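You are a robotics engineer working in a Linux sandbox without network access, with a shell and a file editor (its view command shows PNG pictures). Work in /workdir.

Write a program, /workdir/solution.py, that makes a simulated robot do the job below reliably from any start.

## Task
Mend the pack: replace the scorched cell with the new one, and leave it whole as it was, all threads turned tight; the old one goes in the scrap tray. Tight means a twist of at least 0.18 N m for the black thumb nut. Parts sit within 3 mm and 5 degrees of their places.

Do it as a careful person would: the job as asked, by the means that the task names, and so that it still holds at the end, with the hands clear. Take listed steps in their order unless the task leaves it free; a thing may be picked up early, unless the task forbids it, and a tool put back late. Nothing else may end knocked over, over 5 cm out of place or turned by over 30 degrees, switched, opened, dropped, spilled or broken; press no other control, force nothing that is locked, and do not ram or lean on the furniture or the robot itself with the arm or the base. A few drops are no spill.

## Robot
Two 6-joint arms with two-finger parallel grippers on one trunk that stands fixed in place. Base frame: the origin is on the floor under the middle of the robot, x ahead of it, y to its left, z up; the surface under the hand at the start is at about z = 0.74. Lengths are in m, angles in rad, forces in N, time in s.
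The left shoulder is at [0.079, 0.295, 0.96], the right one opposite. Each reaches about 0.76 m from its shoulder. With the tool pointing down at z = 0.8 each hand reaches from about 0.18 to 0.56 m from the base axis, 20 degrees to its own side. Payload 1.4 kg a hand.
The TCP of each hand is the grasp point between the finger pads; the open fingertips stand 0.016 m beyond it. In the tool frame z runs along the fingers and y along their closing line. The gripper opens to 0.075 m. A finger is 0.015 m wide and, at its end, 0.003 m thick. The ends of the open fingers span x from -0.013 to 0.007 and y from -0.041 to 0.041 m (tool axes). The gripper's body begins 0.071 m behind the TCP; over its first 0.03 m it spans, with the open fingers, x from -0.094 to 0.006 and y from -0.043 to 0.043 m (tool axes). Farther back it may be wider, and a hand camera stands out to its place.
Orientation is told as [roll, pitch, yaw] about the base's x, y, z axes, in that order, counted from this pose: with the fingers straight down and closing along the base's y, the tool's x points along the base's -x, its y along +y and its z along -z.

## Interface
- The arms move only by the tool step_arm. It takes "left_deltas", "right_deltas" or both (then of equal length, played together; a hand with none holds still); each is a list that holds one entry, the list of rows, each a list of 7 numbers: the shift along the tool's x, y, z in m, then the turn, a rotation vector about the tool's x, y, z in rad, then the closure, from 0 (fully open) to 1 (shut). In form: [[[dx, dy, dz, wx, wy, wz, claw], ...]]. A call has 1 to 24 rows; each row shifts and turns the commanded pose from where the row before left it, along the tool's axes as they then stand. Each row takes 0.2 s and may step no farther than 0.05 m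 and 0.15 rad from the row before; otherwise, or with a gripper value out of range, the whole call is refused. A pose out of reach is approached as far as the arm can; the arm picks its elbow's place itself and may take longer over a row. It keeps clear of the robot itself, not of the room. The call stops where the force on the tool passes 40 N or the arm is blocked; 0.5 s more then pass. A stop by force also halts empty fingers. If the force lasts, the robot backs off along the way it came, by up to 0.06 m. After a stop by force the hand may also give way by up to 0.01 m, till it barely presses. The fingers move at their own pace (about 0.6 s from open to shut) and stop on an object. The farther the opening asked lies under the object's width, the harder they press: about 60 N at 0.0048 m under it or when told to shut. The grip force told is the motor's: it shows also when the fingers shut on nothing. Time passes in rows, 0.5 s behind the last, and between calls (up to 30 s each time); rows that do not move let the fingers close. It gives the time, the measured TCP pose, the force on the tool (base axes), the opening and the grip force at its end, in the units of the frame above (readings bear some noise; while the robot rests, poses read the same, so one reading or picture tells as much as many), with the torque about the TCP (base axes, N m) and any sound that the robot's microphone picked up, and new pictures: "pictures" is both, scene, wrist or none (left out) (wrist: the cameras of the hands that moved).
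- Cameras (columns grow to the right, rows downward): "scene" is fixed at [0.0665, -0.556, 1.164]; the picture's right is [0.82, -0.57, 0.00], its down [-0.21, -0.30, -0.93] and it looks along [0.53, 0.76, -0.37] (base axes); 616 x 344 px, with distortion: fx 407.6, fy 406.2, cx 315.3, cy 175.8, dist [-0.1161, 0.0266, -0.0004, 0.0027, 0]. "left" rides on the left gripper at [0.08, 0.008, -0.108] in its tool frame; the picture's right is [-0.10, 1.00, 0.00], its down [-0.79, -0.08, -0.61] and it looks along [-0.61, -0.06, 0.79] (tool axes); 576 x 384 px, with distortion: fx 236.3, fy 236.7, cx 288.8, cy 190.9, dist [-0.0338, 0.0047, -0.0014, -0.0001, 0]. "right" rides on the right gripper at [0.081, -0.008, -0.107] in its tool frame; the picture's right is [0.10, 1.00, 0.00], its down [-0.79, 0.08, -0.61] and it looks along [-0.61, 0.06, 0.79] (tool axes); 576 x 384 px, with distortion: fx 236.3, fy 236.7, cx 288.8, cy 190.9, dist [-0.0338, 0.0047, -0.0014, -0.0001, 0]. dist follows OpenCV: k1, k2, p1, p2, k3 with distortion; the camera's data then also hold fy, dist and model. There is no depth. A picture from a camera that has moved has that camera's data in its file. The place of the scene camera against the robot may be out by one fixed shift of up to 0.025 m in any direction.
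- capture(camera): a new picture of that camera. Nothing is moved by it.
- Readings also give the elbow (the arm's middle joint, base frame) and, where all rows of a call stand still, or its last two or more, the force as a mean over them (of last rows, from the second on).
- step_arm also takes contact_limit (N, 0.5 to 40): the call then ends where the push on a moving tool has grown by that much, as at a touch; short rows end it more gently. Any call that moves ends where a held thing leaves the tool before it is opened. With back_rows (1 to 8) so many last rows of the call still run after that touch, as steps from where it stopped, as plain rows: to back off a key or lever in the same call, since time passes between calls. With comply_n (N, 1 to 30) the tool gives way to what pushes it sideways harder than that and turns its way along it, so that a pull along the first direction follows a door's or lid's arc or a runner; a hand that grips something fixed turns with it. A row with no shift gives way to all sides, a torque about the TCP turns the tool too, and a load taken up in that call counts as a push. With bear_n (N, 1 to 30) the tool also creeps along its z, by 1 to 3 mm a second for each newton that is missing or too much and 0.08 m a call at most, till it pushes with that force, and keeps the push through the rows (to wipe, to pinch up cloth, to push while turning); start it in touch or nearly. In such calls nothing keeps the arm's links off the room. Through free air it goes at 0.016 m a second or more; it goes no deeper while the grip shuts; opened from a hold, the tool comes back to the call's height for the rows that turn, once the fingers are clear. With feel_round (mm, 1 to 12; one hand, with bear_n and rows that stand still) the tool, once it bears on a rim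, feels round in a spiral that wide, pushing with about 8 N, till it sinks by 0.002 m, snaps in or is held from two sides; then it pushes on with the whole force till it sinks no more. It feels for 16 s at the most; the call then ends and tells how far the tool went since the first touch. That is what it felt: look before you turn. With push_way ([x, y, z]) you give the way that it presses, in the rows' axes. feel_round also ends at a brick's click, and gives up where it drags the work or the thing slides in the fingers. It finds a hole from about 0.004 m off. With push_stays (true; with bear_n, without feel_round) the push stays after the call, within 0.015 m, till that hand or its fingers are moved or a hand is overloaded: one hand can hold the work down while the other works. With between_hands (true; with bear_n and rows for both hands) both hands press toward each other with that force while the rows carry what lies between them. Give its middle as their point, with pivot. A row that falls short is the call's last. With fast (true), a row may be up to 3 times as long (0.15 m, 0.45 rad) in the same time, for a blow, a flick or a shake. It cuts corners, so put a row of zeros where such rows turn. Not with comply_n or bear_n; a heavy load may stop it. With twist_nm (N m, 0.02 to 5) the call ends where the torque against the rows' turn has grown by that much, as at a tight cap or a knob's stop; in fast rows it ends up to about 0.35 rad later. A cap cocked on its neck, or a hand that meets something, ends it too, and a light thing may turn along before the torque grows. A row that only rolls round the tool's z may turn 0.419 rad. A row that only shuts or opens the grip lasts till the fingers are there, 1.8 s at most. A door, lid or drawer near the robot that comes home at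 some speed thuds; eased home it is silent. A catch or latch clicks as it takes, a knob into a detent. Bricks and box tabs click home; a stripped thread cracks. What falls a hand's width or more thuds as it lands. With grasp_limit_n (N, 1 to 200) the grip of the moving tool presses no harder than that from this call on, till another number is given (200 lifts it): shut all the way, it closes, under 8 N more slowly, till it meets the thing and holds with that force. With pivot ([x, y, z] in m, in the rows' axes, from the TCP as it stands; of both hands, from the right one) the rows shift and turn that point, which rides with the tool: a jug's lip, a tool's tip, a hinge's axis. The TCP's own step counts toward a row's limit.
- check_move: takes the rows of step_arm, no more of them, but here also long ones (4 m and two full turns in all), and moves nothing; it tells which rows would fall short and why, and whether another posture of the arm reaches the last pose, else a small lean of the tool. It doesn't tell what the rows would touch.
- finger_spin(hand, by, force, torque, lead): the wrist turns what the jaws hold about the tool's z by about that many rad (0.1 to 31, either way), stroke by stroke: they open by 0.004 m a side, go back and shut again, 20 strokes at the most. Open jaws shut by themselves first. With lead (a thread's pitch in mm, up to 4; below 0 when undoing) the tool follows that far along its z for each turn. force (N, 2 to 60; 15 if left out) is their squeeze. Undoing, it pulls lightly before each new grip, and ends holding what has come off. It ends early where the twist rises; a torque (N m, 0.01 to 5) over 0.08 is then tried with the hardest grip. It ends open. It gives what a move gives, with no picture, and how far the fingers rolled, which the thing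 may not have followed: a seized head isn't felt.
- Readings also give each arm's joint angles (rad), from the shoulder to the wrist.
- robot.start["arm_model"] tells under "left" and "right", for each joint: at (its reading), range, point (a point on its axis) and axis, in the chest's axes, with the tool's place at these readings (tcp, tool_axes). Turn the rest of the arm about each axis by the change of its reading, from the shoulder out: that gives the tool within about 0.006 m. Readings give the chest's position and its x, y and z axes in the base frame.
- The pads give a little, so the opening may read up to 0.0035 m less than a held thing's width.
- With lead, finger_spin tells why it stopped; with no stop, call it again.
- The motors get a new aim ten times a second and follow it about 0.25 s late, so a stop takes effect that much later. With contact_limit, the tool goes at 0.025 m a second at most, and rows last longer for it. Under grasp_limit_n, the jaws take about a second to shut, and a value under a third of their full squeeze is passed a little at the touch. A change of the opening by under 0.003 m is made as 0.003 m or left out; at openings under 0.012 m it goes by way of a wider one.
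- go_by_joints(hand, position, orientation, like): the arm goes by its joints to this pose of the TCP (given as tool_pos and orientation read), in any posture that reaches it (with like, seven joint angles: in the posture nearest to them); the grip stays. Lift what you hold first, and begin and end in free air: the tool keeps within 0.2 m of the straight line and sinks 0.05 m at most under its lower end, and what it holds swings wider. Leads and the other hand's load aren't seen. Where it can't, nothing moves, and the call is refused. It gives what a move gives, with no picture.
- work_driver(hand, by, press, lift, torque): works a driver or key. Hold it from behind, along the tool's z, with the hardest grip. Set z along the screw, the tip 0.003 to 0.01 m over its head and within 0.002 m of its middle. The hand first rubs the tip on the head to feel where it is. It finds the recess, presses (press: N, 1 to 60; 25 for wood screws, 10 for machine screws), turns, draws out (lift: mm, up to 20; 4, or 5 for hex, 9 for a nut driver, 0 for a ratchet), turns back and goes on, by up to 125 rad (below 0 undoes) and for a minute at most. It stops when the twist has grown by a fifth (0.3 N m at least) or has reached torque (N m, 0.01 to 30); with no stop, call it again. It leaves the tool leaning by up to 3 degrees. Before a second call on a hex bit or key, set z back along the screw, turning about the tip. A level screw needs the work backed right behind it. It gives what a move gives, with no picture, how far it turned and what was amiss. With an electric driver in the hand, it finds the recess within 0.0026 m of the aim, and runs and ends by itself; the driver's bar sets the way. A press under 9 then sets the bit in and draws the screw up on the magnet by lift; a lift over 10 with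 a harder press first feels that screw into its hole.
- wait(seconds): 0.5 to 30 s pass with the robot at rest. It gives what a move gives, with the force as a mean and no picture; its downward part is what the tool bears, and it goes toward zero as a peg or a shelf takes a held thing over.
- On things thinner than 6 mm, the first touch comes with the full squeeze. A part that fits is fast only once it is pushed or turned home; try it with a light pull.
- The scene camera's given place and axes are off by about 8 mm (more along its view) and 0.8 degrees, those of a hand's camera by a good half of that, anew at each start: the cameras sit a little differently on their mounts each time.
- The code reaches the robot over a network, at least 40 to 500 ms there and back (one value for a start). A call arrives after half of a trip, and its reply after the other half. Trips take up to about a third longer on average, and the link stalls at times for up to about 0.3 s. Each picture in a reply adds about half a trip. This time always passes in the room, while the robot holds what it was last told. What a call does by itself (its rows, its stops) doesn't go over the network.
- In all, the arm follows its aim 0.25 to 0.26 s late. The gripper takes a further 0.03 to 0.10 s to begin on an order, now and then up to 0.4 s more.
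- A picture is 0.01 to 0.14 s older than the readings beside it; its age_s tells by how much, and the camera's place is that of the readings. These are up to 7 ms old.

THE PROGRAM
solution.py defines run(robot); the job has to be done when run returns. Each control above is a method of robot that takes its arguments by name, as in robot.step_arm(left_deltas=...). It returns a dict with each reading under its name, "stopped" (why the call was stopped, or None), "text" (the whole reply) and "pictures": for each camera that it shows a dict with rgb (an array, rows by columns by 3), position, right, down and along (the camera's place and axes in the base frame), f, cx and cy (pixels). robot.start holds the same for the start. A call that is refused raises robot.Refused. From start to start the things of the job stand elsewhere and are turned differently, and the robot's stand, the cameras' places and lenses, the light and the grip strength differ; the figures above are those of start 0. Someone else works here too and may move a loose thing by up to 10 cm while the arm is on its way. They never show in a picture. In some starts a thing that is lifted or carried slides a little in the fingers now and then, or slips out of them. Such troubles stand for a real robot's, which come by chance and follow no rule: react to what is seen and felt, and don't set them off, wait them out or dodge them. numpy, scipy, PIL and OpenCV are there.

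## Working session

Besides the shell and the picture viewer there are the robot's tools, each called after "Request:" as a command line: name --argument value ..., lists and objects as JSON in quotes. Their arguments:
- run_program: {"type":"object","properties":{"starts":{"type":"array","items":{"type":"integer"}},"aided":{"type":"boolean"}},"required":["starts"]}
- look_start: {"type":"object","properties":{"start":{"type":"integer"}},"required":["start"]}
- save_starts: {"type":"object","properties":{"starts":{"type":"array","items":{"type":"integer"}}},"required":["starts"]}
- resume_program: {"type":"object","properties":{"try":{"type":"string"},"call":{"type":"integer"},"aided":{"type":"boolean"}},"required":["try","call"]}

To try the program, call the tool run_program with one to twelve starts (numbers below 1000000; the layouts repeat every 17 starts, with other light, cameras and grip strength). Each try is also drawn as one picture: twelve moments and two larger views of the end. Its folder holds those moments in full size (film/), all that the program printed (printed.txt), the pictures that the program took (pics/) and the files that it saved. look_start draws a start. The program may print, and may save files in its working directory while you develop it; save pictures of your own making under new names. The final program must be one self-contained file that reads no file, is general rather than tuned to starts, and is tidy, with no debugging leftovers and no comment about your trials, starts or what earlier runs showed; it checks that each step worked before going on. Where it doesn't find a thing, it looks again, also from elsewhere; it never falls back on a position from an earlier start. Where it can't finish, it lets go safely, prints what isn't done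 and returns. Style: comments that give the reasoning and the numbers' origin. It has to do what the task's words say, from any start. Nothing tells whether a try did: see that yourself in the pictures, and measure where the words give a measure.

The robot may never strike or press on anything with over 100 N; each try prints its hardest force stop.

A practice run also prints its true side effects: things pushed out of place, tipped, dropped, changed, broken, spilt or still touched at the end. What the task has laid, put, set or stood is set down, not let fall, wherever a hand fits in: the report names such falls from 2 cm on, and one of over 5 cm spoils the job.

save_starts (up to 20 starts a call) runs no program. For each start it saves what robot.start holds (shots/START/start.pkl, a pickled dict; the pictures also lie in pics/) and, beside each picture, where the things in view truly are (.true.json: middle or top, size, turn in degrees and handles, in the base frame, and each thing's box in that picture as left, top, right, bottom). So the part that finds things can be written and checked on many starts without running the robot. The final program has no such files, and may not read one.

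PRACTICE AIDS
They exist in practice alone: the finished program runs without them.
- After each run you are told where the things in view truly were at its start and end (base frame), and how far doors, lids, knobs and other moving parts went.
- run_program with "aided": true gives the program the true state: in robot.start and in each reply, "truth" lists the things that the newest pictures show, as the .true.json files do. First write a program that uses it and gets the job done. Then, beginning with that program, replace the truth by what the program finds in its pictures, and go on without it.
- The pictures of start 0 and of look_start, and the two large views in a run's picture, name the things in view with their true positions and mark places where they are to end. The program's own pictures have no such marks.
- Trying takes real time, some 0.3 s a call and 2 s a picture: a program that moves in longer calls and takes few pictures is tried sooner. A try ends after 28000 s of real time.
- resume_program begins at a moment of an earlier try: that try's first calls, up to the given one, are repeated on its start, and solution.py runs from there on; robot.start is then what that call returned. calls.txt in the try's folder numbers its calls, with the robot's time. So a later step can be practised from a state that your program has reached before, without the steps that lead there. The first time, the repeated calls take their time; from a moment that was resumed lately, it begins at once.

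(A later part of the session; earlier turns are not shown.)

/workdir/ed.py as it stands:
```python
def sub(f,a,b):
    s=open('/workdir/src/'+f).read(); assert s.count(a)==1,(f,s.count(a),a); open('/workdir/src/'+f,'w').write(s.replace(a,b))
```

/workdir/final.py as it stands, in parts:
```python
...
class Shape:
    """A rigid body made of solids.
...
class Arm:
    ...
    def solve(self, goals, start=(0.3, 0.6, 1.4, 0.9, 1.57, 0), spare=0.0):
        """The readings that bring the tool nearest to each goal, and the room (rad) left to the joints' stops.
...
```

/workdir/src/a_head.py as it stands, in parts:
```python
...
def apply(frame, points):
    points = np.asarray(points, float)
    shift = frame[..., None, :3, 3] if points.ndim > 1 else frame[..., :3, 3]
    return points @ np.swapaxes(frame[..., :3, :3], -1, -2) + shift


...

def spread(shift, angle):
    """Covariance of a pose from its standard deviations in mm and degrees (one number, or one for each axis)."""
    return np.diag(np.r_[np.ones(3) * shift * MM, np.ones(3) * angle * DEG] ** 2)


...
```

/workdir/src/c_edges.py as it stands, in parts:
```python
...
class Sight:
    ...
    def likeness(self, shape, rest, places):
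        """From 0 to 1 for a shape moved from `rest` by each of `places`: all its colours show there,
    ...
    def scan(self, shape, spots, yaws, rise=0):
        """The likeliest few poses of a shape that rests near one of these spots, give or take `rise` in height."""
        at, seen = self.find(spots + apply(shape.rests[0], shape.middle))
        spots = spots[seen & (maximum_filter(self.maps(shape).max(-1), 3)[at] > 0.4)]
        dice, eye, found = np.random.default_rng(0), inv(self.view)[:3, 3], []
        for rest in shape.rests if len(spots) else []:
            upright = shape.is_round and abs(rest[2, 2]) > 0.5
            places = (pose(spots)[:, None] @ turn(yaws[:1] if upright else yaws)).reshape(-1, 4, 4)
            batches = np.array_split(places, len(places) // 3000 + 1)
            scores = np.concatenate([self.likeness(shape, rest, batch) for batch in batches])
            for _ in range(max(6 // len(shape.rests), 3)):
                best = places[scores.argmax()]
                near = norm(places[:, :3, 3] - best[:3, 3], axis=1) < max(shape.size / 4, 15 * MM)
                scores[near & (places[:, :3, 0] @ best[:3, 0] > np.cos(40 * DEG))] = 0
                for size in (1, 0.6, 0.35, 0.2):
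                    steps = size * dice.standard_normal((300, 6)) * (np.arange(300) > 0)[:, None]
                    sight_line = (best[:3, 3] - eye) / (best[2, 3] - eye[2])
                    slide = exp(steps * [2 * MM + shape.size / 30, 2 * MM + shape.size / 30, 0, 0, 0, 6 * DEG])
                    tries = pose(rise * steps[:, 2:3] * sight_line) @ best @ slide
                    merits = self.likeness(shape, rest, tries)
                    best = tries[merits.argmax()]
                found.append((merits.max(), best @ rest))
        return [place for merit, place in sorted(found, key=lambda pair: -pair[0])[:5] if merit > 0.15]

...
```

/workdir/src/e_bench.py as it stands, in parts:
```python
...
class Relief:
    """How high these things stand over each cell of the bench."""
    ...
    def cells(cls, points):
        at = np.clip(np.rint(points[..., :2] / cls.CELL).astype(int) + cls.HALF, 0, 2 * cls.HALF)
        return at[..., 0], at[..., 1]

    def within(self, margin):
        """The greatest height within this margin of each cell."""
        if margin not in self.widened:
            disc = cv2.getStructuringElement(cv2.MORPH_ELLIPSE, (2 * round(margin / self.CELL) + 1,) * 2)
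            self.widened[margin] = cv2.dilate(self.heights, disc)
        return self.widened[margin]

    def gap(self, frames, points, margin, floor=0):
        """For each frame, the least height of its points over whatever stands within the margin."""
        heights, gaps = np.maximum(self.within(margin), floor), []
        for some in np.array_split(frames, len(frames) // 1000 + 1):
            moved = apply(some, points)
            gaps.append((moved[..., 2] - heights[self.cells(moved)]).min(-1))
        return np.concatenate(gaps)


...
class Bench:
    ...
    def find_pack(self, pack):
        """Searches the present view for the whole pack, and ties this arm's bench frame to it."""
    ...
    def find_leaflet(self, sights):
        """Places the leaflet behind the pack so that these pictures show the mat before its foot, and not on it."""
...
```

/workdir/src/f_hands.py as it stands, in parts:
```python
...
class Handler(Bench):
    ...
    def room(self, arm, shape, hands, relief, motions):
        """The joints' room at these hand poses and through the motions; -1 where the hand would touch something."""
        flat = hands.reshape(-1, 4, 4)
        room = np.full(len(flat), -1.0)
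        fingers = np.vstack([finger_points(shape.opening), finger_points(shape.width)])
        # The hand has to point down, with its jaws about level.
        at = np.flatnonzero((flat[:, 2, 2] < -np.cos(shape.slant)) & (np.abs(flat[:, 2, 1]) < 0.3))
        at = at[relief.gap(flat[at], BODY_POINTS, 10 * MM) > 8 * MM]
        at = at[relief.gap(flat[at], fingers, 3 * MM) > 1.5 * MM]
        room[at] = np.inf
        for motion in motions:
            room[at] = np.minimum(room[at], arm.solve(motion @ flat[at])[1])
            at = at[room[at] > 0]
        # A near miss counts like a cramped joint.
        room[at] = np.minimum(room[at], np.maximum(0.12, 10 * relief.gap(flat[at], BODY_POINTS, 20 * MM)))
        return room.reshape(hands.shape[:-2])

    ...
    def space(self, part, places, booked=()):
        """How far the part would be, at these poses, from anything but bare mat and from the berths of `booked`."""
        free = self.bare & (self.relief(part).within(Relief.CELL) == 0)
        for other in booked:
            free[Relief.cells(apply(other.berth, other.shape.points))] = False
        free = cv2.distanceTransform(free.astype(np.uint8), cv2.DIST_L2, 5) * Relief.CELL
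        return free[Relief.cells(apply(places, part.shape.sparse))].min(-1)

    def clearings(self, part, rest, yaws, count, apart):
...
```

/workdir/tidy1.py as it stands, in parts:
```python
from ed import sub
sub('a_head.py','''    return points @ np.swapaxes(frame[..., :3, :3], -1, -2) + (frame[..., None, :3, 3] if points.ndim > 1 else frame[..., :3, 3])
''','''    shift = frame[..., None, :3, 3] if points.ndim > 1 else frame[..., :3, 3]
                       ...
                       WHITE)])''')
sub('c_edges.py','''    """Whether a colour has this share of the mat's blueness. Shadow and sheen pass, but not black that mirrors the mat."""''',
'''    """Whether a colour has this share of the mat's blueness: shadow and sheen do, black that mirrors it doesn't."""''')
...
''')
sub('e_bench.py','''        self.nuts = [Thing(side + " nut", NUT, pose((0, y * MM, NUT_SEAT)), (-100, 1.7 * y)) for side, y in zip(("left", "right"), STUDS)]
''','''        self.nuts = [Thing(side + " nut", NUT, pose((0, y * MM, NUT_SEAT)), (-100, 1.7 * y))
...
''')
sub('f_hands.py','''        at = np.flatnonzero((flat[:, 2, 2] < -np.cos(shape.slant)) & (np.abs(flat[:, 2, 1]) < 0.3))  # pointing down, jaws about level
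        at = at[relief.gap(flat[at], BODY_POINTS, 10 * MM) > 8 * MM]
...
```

Request:
run_program --starts '[228,245,206,207,212,213,214,216,217,218,219,226]' --aided false

```text
start 228: the program ran to its end; ended at 1653 s after 815 calls; force stops 0; side effects: none; picture: runs/029_start228/film.png
truly, at the start (base frame, m): green cell middle [0.41, 0.141, 0.784], turned -45.0 degrees; green cell middle [0.431, 0.12, 0.784], turned -45.0 degrees; new cell middle [0.368, 0.017, 0.772], turned -15.0 degrees; green cell middle [0.495, 0.057, 0.784], turned -45.0 degrees; pack cover middle [0.453, 0.099, 0.824], turned -45.0 degrees; black thumb nut middle [0.391, 0.161, 0.844], turned -45.0 degrees; black thumb nut middle [0.514, 0.037, 0.844], turned -45.0 degrees; scrap top [0.643, -0.092, 0.744], turned -45.0 degrees; five-cell pack base middle [0.453, 0.099, 0.797], turned -45.0 degrees; leaflet middle [0.563, 0.259, 0.873], turned -47.0 degrees; scrap tray middle [0.643, -0.092, 0.757], turned -45.0 degrees
truly, at the end (base frame, m): green cell middle [0.41, 0.141, 0.784], turned -45.0 degrees; green cell middle [0.432, 0.12, 0.784], turned -45.0 degrees; green cell middle [0.453, 0.099, 0.784], turned -45.0 degrees; new cell middle [0.474, 0.078, 0.784], turned -108.0 degrees; green cell middle [0.495, 0.056, 0.784], turned -45.0 degrees; pack cover middle [0.453, 0.098, 0.824], turned -45.0 degrees; black thumb nut middle [0.392, 0.161, 0.844], turned -1.0 degrees; black thumb nut middle [0.514, 0.037, 0.844], turned -71.0 degrees; scorched cell middle [0.644, -0.09, 0.776], turned 6.0 degrees; scrap top [0.643, -0.092, 0.744], turned -45.0 degrees
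While trying to screw on the right nut: the right nut isn't where it was.
The pack is mended.

start 245: the program did not end by itself; ended at 49 s after 26 calls; force stops 0; side effects: none; picture: runs/029_start245/film.png
truly, at the start (base frame, m): green cell middle [0.41, 0.141, 0.784], turned -45.0 degrees; green cell middle [0.431, 0.12, 0.784], turned -45.0 degrees; green cell middle [0.453, 0.099, 0.784], turned -45.0 degrees; new cell middle [0.368, 0.016, 0.772], turned -15.0 degrees; green cell middle [0.495, 0.056, 0.784], turned -45.0 degrees; pack cover middle [0.453, 0.099, 0.824], turned -45.0 degrees; black thumb nut middle [0.391, 0.16, 0.844], turned -45.0 degrees; black thumb nut middle [0.514, 0.037, 0.844], turned -45.0 degrees; scorched cell middle [0.474, 0.078, 0.784], turned -45.0 degrees; scrap top [0.643, -0.092, 0.744], turned -45.0 degrees; leaflet middle [0.564, 0.259, 0.873], turned -47.0 degrees; five-cell pack base middle [0.453, 0.099, 0.797], turned -45.0 degrees
truly, at the end (base frame, m): green cell middle [0.41, 0.141, 0.784], turned -45.0 degrees; green cell middle [0.431, 0.12, 0.784], turned -45.0 degrees; green cell middle [0.453, 0.099, 0.784], turned -45.0 degrees; new cell middle [0.368, 0.016, 0.772], turned -15.0 degrees; green cell middle [0.495, 0.056, 0.784], turned -45.0 degrees; pack cover middle [0.453, 0.099, 0.824], turned -45.0 degrees; black thumb nut middle [0.391, 0.16, 0.844], turned -45.0 degrees; black thumb nut middle [0.514, 0.037, 0.844], turned -45.0 degrees; scorched cell middle [0.474, 0.078, 0.784], turned -45.0 degrees; scrap top [0.643, -0.092, 0.744], turned -45.0 degrees; scrap tray middle [0.643, -0.092, 0.757], turned -45.0 degrees; five-cell pack base middle [0.453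, 0.099, 0.797], turned -45.0 degrees; leaflet middle [0.564, 0.259, 0.873], turned -47.0 degrees

start 206: the program ran to its end; ended at 1845 s after 947 calls; force stops 0; side effects: none; picture: runs/029_start206/film.png
truly, at the start (base frame, m): green cell middle [0.54, 0.16, 0.784], turned -90.0 degrees; green cell middle [0.54, 0.13, 0.784], turned -90.0 degrees; green cell middle [0.54, 0.1, 0.784], turned -90.0 degrees; new cell middle [0.629, 0.187, 0.772], turned -91.0 degrees; green cell middle [0.54, 0.04, 0.784], turned -90.0 degrees; pack cover middle [0.54, 0.1, 0.824], turned -90.0 degrees; black thumb nut middle [0.54, 0.187, 0.844], turned -90.0 degrees; black thumb nut middle [0.54, 0.013, 0.844], turned -90.0 degrees; scorched cell middle [0.54, 0.07, 0.784], turned -90.0 degrees; scrap top [0.54, -0.17, 0.744], turned -90.0 degrees; five-cell pack base middle [0.54, 0.1, 0.797], turned -90.0 degrees; scrap tray middle [0.54, -0.17, 0.757], turned -90.0 degrees
truly, at the end (base frame, m): green cell middle [0.54, 0.16, 0.784], turned -90.0 degrees; green cell middle [0.54, 0.13, 0.784], turned -90.0 degrees; green cell middle [0.54, 0.1, 0.784], turned -90.0 degrees; new cell middle [0.54, 0.071, 0.784], turned -156.0 degrees; green cell middle [0.54, 0.04, 0.784], turned -90.0 degrees; pack cover middle [0.54, 0.101, 0.824], turned -90.0 degrees; black thumb nut middle [0.54, 0.187, 0.844], turned -116.0 degrees; black thumb nut middle [0.54, 0.013, 0.844], turned -39.0 degrees; scorched cell middle [0.543, -0.15, 0.776], turned 30.0 degrees; scrap top [0.54, -0.17, 0.744], turned -90.0 degrees
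The pack is mended.

start 207: the program ran to its end; ended at 2021 s after 957 calls; force stops 0; side effects: none; picture: runs/029_start207/film.png
truly, at the start (base frame, m): green cell middle [0.54, 0.16, 0.784], turned -90.0 degrees; green cell middle [0.54, 0.13, 0.784], turned -90.0 degrees; green cell middle [0.54, 0.1, 0.784], turned -90.0 degrees; new cell middle [0.599, 0.287, 0.772], turned 34.0 degrees; green cell middle [0.54, 0.04, 0.784], turned -90.0 degrees; pack cover middle [0.54, 0.1, 0.824], turned -90.0 degrees; black thumb nut middle [0.54, 0.187, 0.844], turned -90.0 degrees; black thumb nut middle [0.54, 0.013, 0.844], turned -90.0 degrees; scorched cell middle [0.54, 0.07, 0.784], turned -90.0 degrees; scrap top [0.54, -0.17, 0.744], turned -90.0 degrees; scrap tray middle [0.54, -0.17, 0.757], turned -90.0 degrees; five-cell pack base middle [0.54, 0.1, 0.797], turned -90.0 degrees
truly, at the end (base frame, m): green cell middle [0.54, 0.16, 0.784], turned -90.0 degrees; green cell middle [0.54, 0.13, 0.784], turned -90.0 degrees; green cell middle [0.54, 0.1, 0.784], turned -90.0 degrees; new cell middle [0.54, 0.07, 0.784], turned -45.0 degrees; green cell middle [0.539, 0.04, 0.784], turned -90.0 degrees; pack cover middle [0.54, 0.101, 0.824], turned -90.0 degrees; black thumb nut middle [0.54, 0.187, 0.844], turned -143.0 degrees; black thumb nut middle [0.54, 0.013, 0.844], turned -110.0 degrees; scorched cell middle [0.543, -0.15, 0.776], turned 31.0 degrees; scrap top [0.54, -0.17, 0.744], turned -90.0 degrees
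The pack is mended.

start 212: the program ran to its end; ended at 1800 s after 910 calls; force stops 0; side effects: none; picture: runs/029_start212/film.png
truly, at the start (base frame, m): green cell middle [0.54, 0.16, 0.784], turned -90.0 degrees; green cell middle [0.54, 0.13, 0.784], turned -90.0 degrees; green cell middle [0.54, 0.1, 0.784], turned -90.0 degrees; new cell middle [0.446, 0.413, 0.772], turned 25.0 degrees; green cell middle [0.54, 0.04, 0.784], turned -90.0 degrees; pack cover middle [0.54, 0.1, 0.824], turned -90.0 degrees; black thumb nut middle [0.54, 0.187, 0.844], turned -90.0 degrees; black thumb nut middle [0.54, 0.013, 0.844], turned -90.0 degrees; scorched cell middle [0.54, 0.07, 0.784], turned -90.0 degrees; scrap top [0.54, -0.17, 0.744], turned -90.0 degrees; five-cell pack base middle [0.54, 0.1, 0.797], turned -90.0 degrees; scrap tray middle [0.54, -0.17, 0.757], turned -90.0 degrees
truly, at the end (base frame, m): green cell middle [0.54, 0.16, 0.784], turned -90.0 degrees; green cell middle [0.54, 0.13, 0.784], turned -90.0 degrees; green cell middle [0.54, 0.1, 0.784], turned -90.0 degrees; new cell middle [0.54, 0.07, 0.784], turned -47.0 degrees; green cell middle [0.539, 0.039, 0.784], turned -90.0 degrees; pack cover middle [0.539, 0.1, 0.824], turned -90.0 degrees; black thumb nut middle [0.54, 0.187, 0.844], turned -96.0 degrees; black thumb nut middle [0.54, 0.013, 0.844], turned -93.0 degrees; scorched cell middle [0.539, -0.169, 0.776], turned 1.0 degrees; scrap top [0.54, -0.17, 0.744], turned -90.0 degrees
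While trying to take off the contact strip: the fingers missed the contact strip.
While trying to put in the cover: the cover isn't where it was.
The pack is mended.

start 213: the program ran to its end; ended at 1918 s after 887 calls; force stops 0; side effects: none; picture: runs/029_start213/film.png
truly, at the start (base frame, m): green cell middle [0.54, 0.16, 0.784], turned -90.0 degrees; green cell middle [0.54, 0.13, 0.784], turned -90.0 degrees; green cell middle [0.54, 0.1, 0.784], turned -90.0 degrees; new cell middle [0.617, 0.264, 0.772], turned -48.0 degrees; green cell middle [0.54, 0.04, 0.784], turned -90.0 degrees; pack cover middle [0.54, 0.1, 0.824], turned -90.0 degrees; black thumb nut middle [0.54, 0.187, 0.844], turned -90.0 degrees; black thumb nut middle [0.54, 0.013, 0.844], turned -90.0 degrees; scorched cell middle [0.54, 0.07, 0.784], turned -90.0 degrees; scrap top [0.54, -0.17, 0.744], turned -90.0 degrees; scrap tray middle [0.54, -0.17, 0.757], turned -90.0 degrees; five-cell pack base middle [0.54, 0.1, 0.797], turned -90.0 degrees
truly, at the end (base frame, m): green cell middle [0.54, 0.161, 0.784], turned -90.0 degrees; green cell middle [0.54, 0.13, 0.784], turned -90.0 degrees; green cell middle [0.54, 0.1, 0.784], turned -90.0 degrees; new cell middle [0.54, 0.071, 0.784], turned -130.0 degrees; green cell middle [0.539, 0.04, 0.784], turned -90.0 degrees; pack cover middle [0.54, 0.101, 0.824], turned -90.0 degrees; black thumb nut middle [0.54, 0.187, 0.844], turned -138.0 degrees; black thumb nut middle [0.54, 0.013, 0.844], turned -96.0 degrees; scorched cell middle [0.525, -0.171, 0.776], turned 1.0 degrees; scrap top [0.54, -0.17, 0.744], turned -90.0 degrees
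While trying to take off the cover: the cover isn't where it was.
The pack is mended.

start 214: the program ran to its end; ended at 2053 s after 1050 calls; force stops 0; side effects: none; picture: runs/029_start214/film.png
truly, at the start (base frame, m): green cell middle [0.54, 0.16, 0.784], turned -90.0 degrees; green cell middle [0.54, 0.13, 0.784], turned -90.0 degrees; green cell middle [0.54, 0.1, 0.784], turned -90.0 degrees; new cell middle [0.631, 0.05, 0.772], turned 80.0 degrees; green cell middle [0.54, 0.04, 0.784], turned -90.0 degrees; pack cover middle [0.54, 0.1, 0.824], turned -90.0 degrees; black thumb nut middle [0.54, 0.187, 0.844], turned -90.0 degrees; black thumb nut middle [0.54, 0.013, 0.844], turned -90.0 degrees; scorched cell middle [0.54, 0.07, 0.784], turned -90.0 degrees; scrap top [0.54, -0.17, 0.744], turned -90.0 degrees; scrap tray middle [0.54, -0.17, 0.757], turned -90.0 degrees; five-cell pack base middle [0.54, 0.1, 0.797], turned -90.0 degrees
truly, at the end (base frame, m): green cell middle [0.54, 0.16, 0.784], turned -90.0 degrees; green cell middle [0.54, 0.13, 0.784], turned -90.0 degrees; green cell middle [0.54, 0.1, 0.784], turned -90.0 degrees; new cell middle [0.539, 0.07, 0.784], turned 2.0 degrees; green cell middle [0.54, 0.04, 0.784], turned -90.0 degrees; pack cover middle [0.54, 0.101, 0.824], turned -90.0 degrees; black thumb nut middle [0.54, 0.187, 0.844], turned -89.0 degrees; black thumb nut middle [0.54, 0.013, 0.844], turned -114.0 degrees; scorched cell middle [0.523, -0.172, 0.776], turned -104.0 degrees; scrap top [0.54, -0.17, 0.744], turned -90.0 degrees
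While trying to take off the contact strip: the contact strip slipped out of the fingers.
The pack is mended.

start 216: the program ran to its end; ended at 1593 s after 769 calls; force stops 0; side effects: none; picture: runs/029_start216/film.png
truly, at the start (base frame, m): green cell middle [0.54, 0.26, 0.784], turned -90.0 degrees; green cell middle [0.54, 0.23, 0.784], turned -90.0 degrees; green cell middle [0.54, 0.2, 0.784], turned -90.0 degrees; new cell middle [0.627, 0.376, 0.772], turned -65.0 degrees; pack cover middle [0.54, 0.2, 0.824], turned -90.0 degrees; black thumb nut middle [0.54, 0.287, 0.844], turned -90.0 degrees; black thumb nut middle [0.54, 0.113, 0.844], turned -90.0 degrees; scrap top [0.54, -0.07, 0.744], turned -90.0 degrees; five-cell pack base middle [0.54, 0.2, 0.797], turned -90.0 degrees; scrap tray middle [0.54, -0.07, 0.757], turned -90.0 degrees
truly, at the end (base frame, m): green cell middle [0.54, 0.26, 0.784], turned -90.0 degrees; green cell middle [0.54, 0.23, 0.784], turned -90.0 degrees; green cell middle [0.54, 0.2, 0.784], turned -90.0 degrees; new cell middle [0.541, 0.17, 0.784], turned -146.0 degrees; green cell middle [0.54, 0.14, 0.784], turned -90.0 degrees; pack cover middle [0.541, 0.2, 0.824], turned -90.0 degrees; black thumb nut middle [0.54, 0.287, 0.844], turned -122.0 degrees; black thumb nut middle [0.54, 0.113, 0.844], turned -93.0 degrees; scorched cell middle [0.521, -0.029, 0.776], turned -45.0 degrees; scrap top [0.54, -0.07, 0.744], turned -90.0 degrees
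The pack is mended.

start 217: the program ran to its end; ended at 2897 s after 1283 calls; force stops 0; side effects: none; picture: runs/029_start217/film.png
truly, at the start (base frame, m): green cell middle [0.54, 0.16, 0.784], turned -90.0 degrees; green cell middle [0.54, 0.13, 0.784], turned -90.0 degrees; green cell middle [0.54, 0.1, 0.784], turned -90.0 degrees; new cell middle [0.481, 0.3, 0.772], turned -110.0 degrees; green cell middle [0.54, 0.04, 0.784], turned -90.0 degrees; pack cover middle [0.54, 0.1, 0.824], turned -90.0 degrees; black thumb nut middle [0.54, 0.187, 0.844], turned -90.0 degrees; black thumb nut middle [0.54, 0.013, 0.844], turned -90.0 degrees; scorched cell middle [0.54, 0.07, 0.784], turned -90.0 degrees; scrap top [0.54, -0.17, 0.744], turned -90.0 degrees; five-cell pack base middle [0.54, 0.1, 0.797], turned -90.0 degrees; scrap tray middle [0.54, -0.17, 0.757], turned -90.0 degrees
truly, at the end (base frame, m): green cell middle [0.54, 0.16, 0.784], turned -90.0 degrees; green cell middle [0.54, 0.13, 0.784], turned -90.0 degrees; green cell middle [0.54, 0.1, 0.784], turned -90.0 degrees; new cell middle [0.54, 0.069, 0.784], turned -179.0 degrees; green cell middle [0.54, 0.04, 0.784], turned -90.0 degrees; pack cover middle [0.54, 0.1, 0.824], turned -90.0 degrees; black thumb nut middle [0.54, 0.187, 0.844], turned -87.0 degrees; black thumb nut middle [0.54, 0.013, 0.844], turned -106.0 degrees; scorched cell middle [0.54, -0.169, 0.776], turned -14.0 degrees; scrap top [0.54, -0.17, 0.744], turned -90.0 degrees
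While trying to put the scorched cell in the tray: the place for the scorched cell isn't free.
While trying to put the scorched cell in the tray: the place for the scorched cell isn't free.
While trying to put in the new cell: the new cell has shifted in the fingers.
While trying to put in the new cell: the contact strip isn't where it was.
While trying to put in the contact strip: the contact strip isn't where it was.
While trying to put in the contact strip: the right nut isn't where it was.
The pack is mended.

start 218: the program ran to its end; ended at 1444 s after 746 calls; force stops 0; side effects: none; picture: runs/029_start218/film.png
truly, at the start (base frame, m): green cell middle [0.49, 0.21, 0.784], turned -90.0 degrees; green cell middle [0.49, 0.18, 0.784], turned -90.0 degrees; green cell middle [0.49, 0.15, 0.784], turned -90.0 degrees; new cell middle [0.376, 0.204, 0.772], turned 57.0 degrees; pack cover middle [0.49, 0.15, 0.824], turned -90.0 degrees; black thumb nut middle [0.49, 0.237, 0.844], turned -90.0 degrees; black thumb nut middle [0.49, 0.063, 0.844], turned -90.0 degrees; scrap top [0.49, -0.12, 0.744], turned -90.0 degrees; five-cell pack base middle [0.49, 0.15, 0.797], turned -90.0 degrees; scrap tray middle [0.49, -0.12, 0.757], turned -90.0 degrees
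truly, at the end (base frame, m): green cell middle [0.49, 0.21, 0.784], turned -90.0 degrees; green cell middle [0.49, 0.18, 0.784], turned -90.0 degrees; green cell middle [0.49, 0.15, 0.784], turned -90.0 degrees; new cell middle [0.49, 0.12, 0.784], turned -43.0 degrees; green cell middle [0.49, 0.09, 0.784], turned -90.0 degrees; pack cover middle [0.491, 0.151, 0.824], turned -90.0 degrees; black thumb nut middle [0.49, 0.237, 0.844], turned -131.0 degrees; black thumb nut middle [0.49, 0.063, 0.844], turned -83.0 degrees; scorched cell middle [0.471, -0.079, 0.776], turned -44.0 degrees; scrap top [0.49, -0.12, 0.744], turned -90.0 degrees
The pack is mended.

start 219: the program ran to its end; ended at 1896 s after 914 calls; force stops 0; side effects: none; picture: runs/029_start219/film.png
truly, at the start (base frame, m): green cell middle [0.54, 0.16, 0.784], turned -90.0 degrees; green cell middle [0.54, 0.13, 0.784], turned -90.0 degrees; green cell middle [0.54, 0.1, 0.784], turned -90.0 degrees; new cell middle [0.406, 0.227, 0.772], turned -152.0 degrees; green cell middle [0.54, 0.04, 0.784], turned -90.0 degrees; pack cover middle [0.54, 0.1, 0.824], turned -90.0 degrees; black thumb nut middle [0.54, 0.187, 0.844], turned -90.0 degrees; black thumb nut middle [0.54, 0.013, 0.844], turned -90.0 degrees; scorched cell middle [0.54, 0.07, 0.784], turned -90.0 degrees; scrap top [0.54, -0.17, 0.744], turned -90.0 degrees; scrap tray middle [0.54, -0.17, 0.757], turned -90.0 degrees; five-cell pack base middle [0.54, 0.1, 0.797], turned -90.0 degrees
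truly, at the end (base frame, m): green cell middle [0.54, 0.16, 0.784], turned -90.0 degrees; green cell middle [0.54, 0.13, 0.784], turned -90.0 degrees; green cell middle [0.54, 0.1, 0.784], turned -90.0 degrees; new cell middle [0.54, 0.07, 0.784], turned 129.0 degrees; green cell middle [0.539, 0.04, 0.784], turned -90.0 degrees; pack cover middle [0.54, 0.101, 0.824], turned -91.0 degrees; black thumb nut middle [0.54, 0.187, 0.844], turned 163.0 degrees; black thumb nut middle [0.54, 0.013, 0.844], turned -86.0 degrees; scorched cell middle [0.541, -0.17, 0.776], turned -150.0 degrees; scrap top [0.54, -0.17, 0.744], turned -90.0 degrees
The pack is mended.

start 226: the program ran to its end; ended at 1901 s after 953 calls; force stops 0; side effects: none; picture: runs/029_start226/film.png
truly, at the start (base frame, m): green cell middle [0.54, 0.26, 0.784], turned -90.0 degrees; green cell middle [0.54, 0.23, 0.784], turned -90.0 degrees; green cell middle [0.54, 0.2, 0.784], turned -90.0 degrees; new cell middle [0.635, 0.29, 0.753], turned -89.0 degrees; green cell middle [0.54, 0.14, 0.784], turned -90.0 degrees; pack cover middle [0.54, 0.2, 0.824], turned -90.0 degrees; black thumb nut middle [0.54, 0.287, 0.844], turned -90.0 degrees; black thumb nut middle [0.54, 0.113, 0.844], turned -90.0 degrees; scorched cell middle [0.54, 0.17, 0.784], turned -90.0 degrees; scrap top [0.54, -0.07, 0.744], turned -90.0 degrees; five-cell pack base middle [0.54, 0.2, 0.797], turned -90.0 degrees; scrap tray middle [0.54, -0.07, 0.757], turned -90.0 degrees
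truly, at the end (base frame, m): green cell middle [0.54, 0.26, 0.784], turned -90.0 degrees; green cell middle [0.54, 0.23, 0.784], turned -90.0 degrees; green cell middle [0.54, 0.2, 0.784], turned -90.0 degrees; new cell middle [0.54, 0.17, 0.784], turned -26.0 degrees; green cell middle [0.54, 0.14, 0.784], turned -90.0 degrees; pack cover middle [0.54, 0.201, 0.824], turned -90.0 degrees; black thumb nut middle [0.54, 0.287, 0.844], turned -135.0 degrees; black thumb nut middle [0.54, 0.113, 0.844], turned -106.0 degrees; scorched cell middle [0.523, -0.03, 0.776], turned -45.0 degrees
While trying to put in the new cell: the new cell slid in the fingers.
While trying to put in the new cell: the new cell isn't where it was.
The pack is mended.
```

```bash
cd /workdir; ls -la runs/029_start245; cat runs/029_start245/printed.txt; tail -5 runs/029_start245/calls.txt | cut -c1-200; tail -22 runs/029_start245/note.txt | cut -c1-160; echo; grep -A3 "survey\|book" runs/029_start228/note.txt | grep -i "cpu\|book\|persist" | cut -c1-140; grep "cpu [0-9][0-9]" runs/029_start228/note.txt | cut -c1-120 | head; free -m; df -h /workdir | tail -1
```

```text
total 12668
drwxr-xr-x  4 agent agent    4096 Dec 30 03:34 .
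drwxr-xr-x 73 agent agent    4096 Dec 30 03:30 ..
-rw-r--r--  1 agent agent     482 Jan  1  1970 calls.txt
drwxr-xr-x  2 agent agent    4096 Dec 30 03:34 film
-rw-r--r--  1 agent agent 1250028 Jan  1  1970 film.png
-rw-r--r--  1 agent agent    6428 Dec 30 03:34 note.txt
drwxr-xr-x  2 agent agent    4096 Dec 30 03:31 pics
-rw-r--r--  1 agent agent       0 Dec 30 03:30 printed.txt
-rw-r--r--  1 agent agent 5110683 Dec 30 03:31 snaps.pkl
-rw-r--r--  1 agent agent  108362 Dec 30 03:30 solution.py
-rw-r--r--  1 agent agent 6465822 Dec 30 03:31 tape.pkl
22 41.3 s step_arm
23 44.0 s step_arm
24 44.8 s step_arm
25 48.6 s step_arm
26 49.4 s step_arm
  49.4 c26     spot cell holder 0.65 [2.8 241.6 -0.5 | 0.2 -0.1 -89.8] cpu 1.7
  49.4 c26     spot cell holder 0.65 [2.8 241.6 -0.5 | 0.2 -0.1 -89.8] cpu 2.2
  49.4 c26     spot cell holder 0.65 [2.8 241.6 -0.5 | 0.2 -0.1 -89.8] cpu 0.9
  49.4 c26     spot scrap tray 0.46 [2.1 -275.3 -0.9 | 0.5 -2.8 179.4] cpu 1.0
  49.4 c26     spot scrap tray 0.46 [2.1 -275.3 -0.9 | 0.5 -2.8 179.4] cpu 1.2
  49.4 c26     spot scrap tray 0.46 [2.1 -275.3 -0.9 | 0.5 -2.8 179.4] cpu 1.5
  49.4 c26     spot scrap tray 0.46 [2.1 -275.3 -0.9 | 0.5 -2.8 179.4] cpu 0.4
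  49.4 c26     spot scrap tray 0.56 [1.3 -272.3 -1.3 | 0.1 0.4 -179.8] cpu 0.9
  49.4 c26     spot scrap tray 0.56 [1.3 -272.3 -1.3 | 0.1 0.4 -179.8] cpu 0.5
  49.4 c26     spot scrap tray 0.56 [1.3 -272.3 -1.3 | 0.1 0.4 -179.8] cpu 0.5
  49.4 c26     spot scrap tray 0.56 [1.3 -272.3 -1.3 | 0.1 0.4 -179.8] cpu 1.0
  49.4 c26     spot new cell 0.62 [-117.8 1.4 -0.1 | -0.0 -0.2 3.3] cpu 1.3
  49.4 c26     spot new cell 0.62 [-117.8 1.4 -0.1 | -0.0 -0.2 3.3] cpu 1.7
  49.4 c26     spot new cell 0.65 [-117.8 2.3 0.2 | 0.9 -0.3 3.3] cpu 3.1
  49.4 c26     spot new cell 0.65 [-117.8 2.3 0.2 | 0.9 -0.3 3.3] cpu 1.2
  49.4 c26     spot new cell 0.65 [-117.8 2.3 0.2 | 0.9 -0.3 3.3] cpu 1.3
  49.4 c26     spot new cell 0.65 [-117.8 2.3 0.2 | 0.9 -0.3 3.3] cpu 1.4
  49.4 c26     spot new cell 0.65 [-117.8 2.3 0.2 | 0.9 -0.3 3.3] cpu 1.7
  49.4 c26     spot new cell 0.65 [-117.8 2.3 0.2 | 0.9 -0.3 3.3] cpu 1.4
  49.4 c26    -> None  cpu 43.3
  49.4 c26   -> None  cpu 43.3
  49.4 c26   persist(find room for the parts, book_berths)

  51.1 c26   persist(find room for the parts, book_berths)
  51.1 c26   -> None  cpu 5.3
  51.1 c26   persist(take off the left nut, take_off, left nut)
  51.1 c26    -> None  cpu 43.1
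  51.1 c26   -> None  cpu 43.1
 728.3 c307     -> (left, <0.0 0.0 50.0 yaw -90 tilt 15 roll 0>)  cpu 12.4
 823.9 c355    -> [0.4 -274.9 4.0 | 0.0 0.0 60.0]  cpu 35.1
 838.6 c365   -> None  cpu 36.1
 838.6 c365  -> None  cpu 36.1
1381.7 c688  -> None  cpu 15.8
               total        used        free      shared  buff/cache   available
Mem:            3984         305        3736          13         133        3679
Swap:              0           0           0
/dev/vda        252G  7.4G   74G  10% /
```

```bash
cd /workdir; export OMP_NUM_THREADS=1 OPENBLAS_NUM_THREADS=1; python3 - <<'E'
from ed import sub
sub('a_head.py','''def spread(shift, angle):''','''def in_batches(work, poses, size=500):
    """Applies a function to an array of poses piece by piece, which keeps the memory that it needs small."""
    flat = poses.reshape(-1, 4, 4)
    return np.concatenate([work(some) for some in np.array_split(flat, len(flat) // size + 1)]).reshape(poses.shape[:-2])


def spread(shift, angle):''')
sub('a_head.py','''    return np.concatenate([work(some) for some in np.array_split(flat, len(flat) // size + 1)]).reshape(poses.shape[:-2])
''','''    results = [work(some) for some in np.array_split(flat, len(flat) // size + 1)]
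    return np.concatenate(results).reshape(poses.shape[:-2])
''')
sub('c_edges.py','''            batches = np.array_split(places, len(places) // 3000 + 1)
            scores = np.concatenate([self.likeness(shape, rest, batch) for batch in batches])
''','''            scores = in_batches(lambda some: self.likeness(shape, rest, some), places, 2000)
''')
sub('e_bench.py','''        heights, gaps = np.maximum(self.within(margin), floor), []
        for some in np.array_split(frames, len(frames) // 1000 + 1):
            moved = apply(some, points)
            gaps.append((moved[..., 2] - heights[self.cells(moved)]).min(-1))
        return np.concatenate(gaps)
''','''        heights = np.maximum(self.within(margin), floor)

        def least(some):
            moved = apply(some, points)
            return (moved[..., 2] - heights[self.cells(moved)]).min(-1)

        return in_batches(least, frames)
''')
sub('f_hands.py','''            room[at] = np.minimum(room[at], arm.solve(motion @ flat[at])[1])
''','''            room[at] = np.minimum(room[at], in_batches(lambda some: arm.solve(some)[1], motion @ flat[at], 3000))
''')
sub('f_hands.py','''        return free[Relief.cells(apply(places, part.shape.sparse))].min(-1)
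''','''        return in_batches(lambda some: free[Relief.cells(apply(some, part.shape.sparse))].min(-1), places)
''')
E
sh mk.sh; awk 'length>120{print FILENAME":"FNR": "$0}' src/*.py; cat >> t30.py <<'E'
m('find_leaflet',lambda:job.find_leaflet([job.sight]*2))
pack = Shape([solid.moved(thing.pose) for thing in job.things if thing.seated for solid in thing.shape.solids]); m('find_pack',lambda:job.find_pack(pack))
print('rss MB', resource.getrusage(0).ru_maxrss//1024)
E
python3 t30.py
```

```text
{'cover': 204, 'strip': 572, 'nut': 216, 'cell': 392} rss MB 190
book peak MB 20 cpu 6.3
berths cover peak MB 9 cpu 0.3
berths strip peak MB 19 cpu 0.7
direct nut peak MB 29 cpu 3.3
detours nut peak MB 82 cpu 23.4
detours cell peak MB 47 cpu 9.2
spot scrap tray peak MB 35 cpu 2.4
spot cell holder peak MB 40 cpu 3.0
spot new cell peak MB 49 cpu 3.7
spot cover peak MB 31 cpu 1.9
spot contact strip peak MB 30 cpu 1.7
spot left nut peak MB 37 cpu 2.4
rss MB 190
find_leaflet peak MB 190 cpu 0.5
find_pack peak MB 31 cpu 3.0
rss MB 318
```

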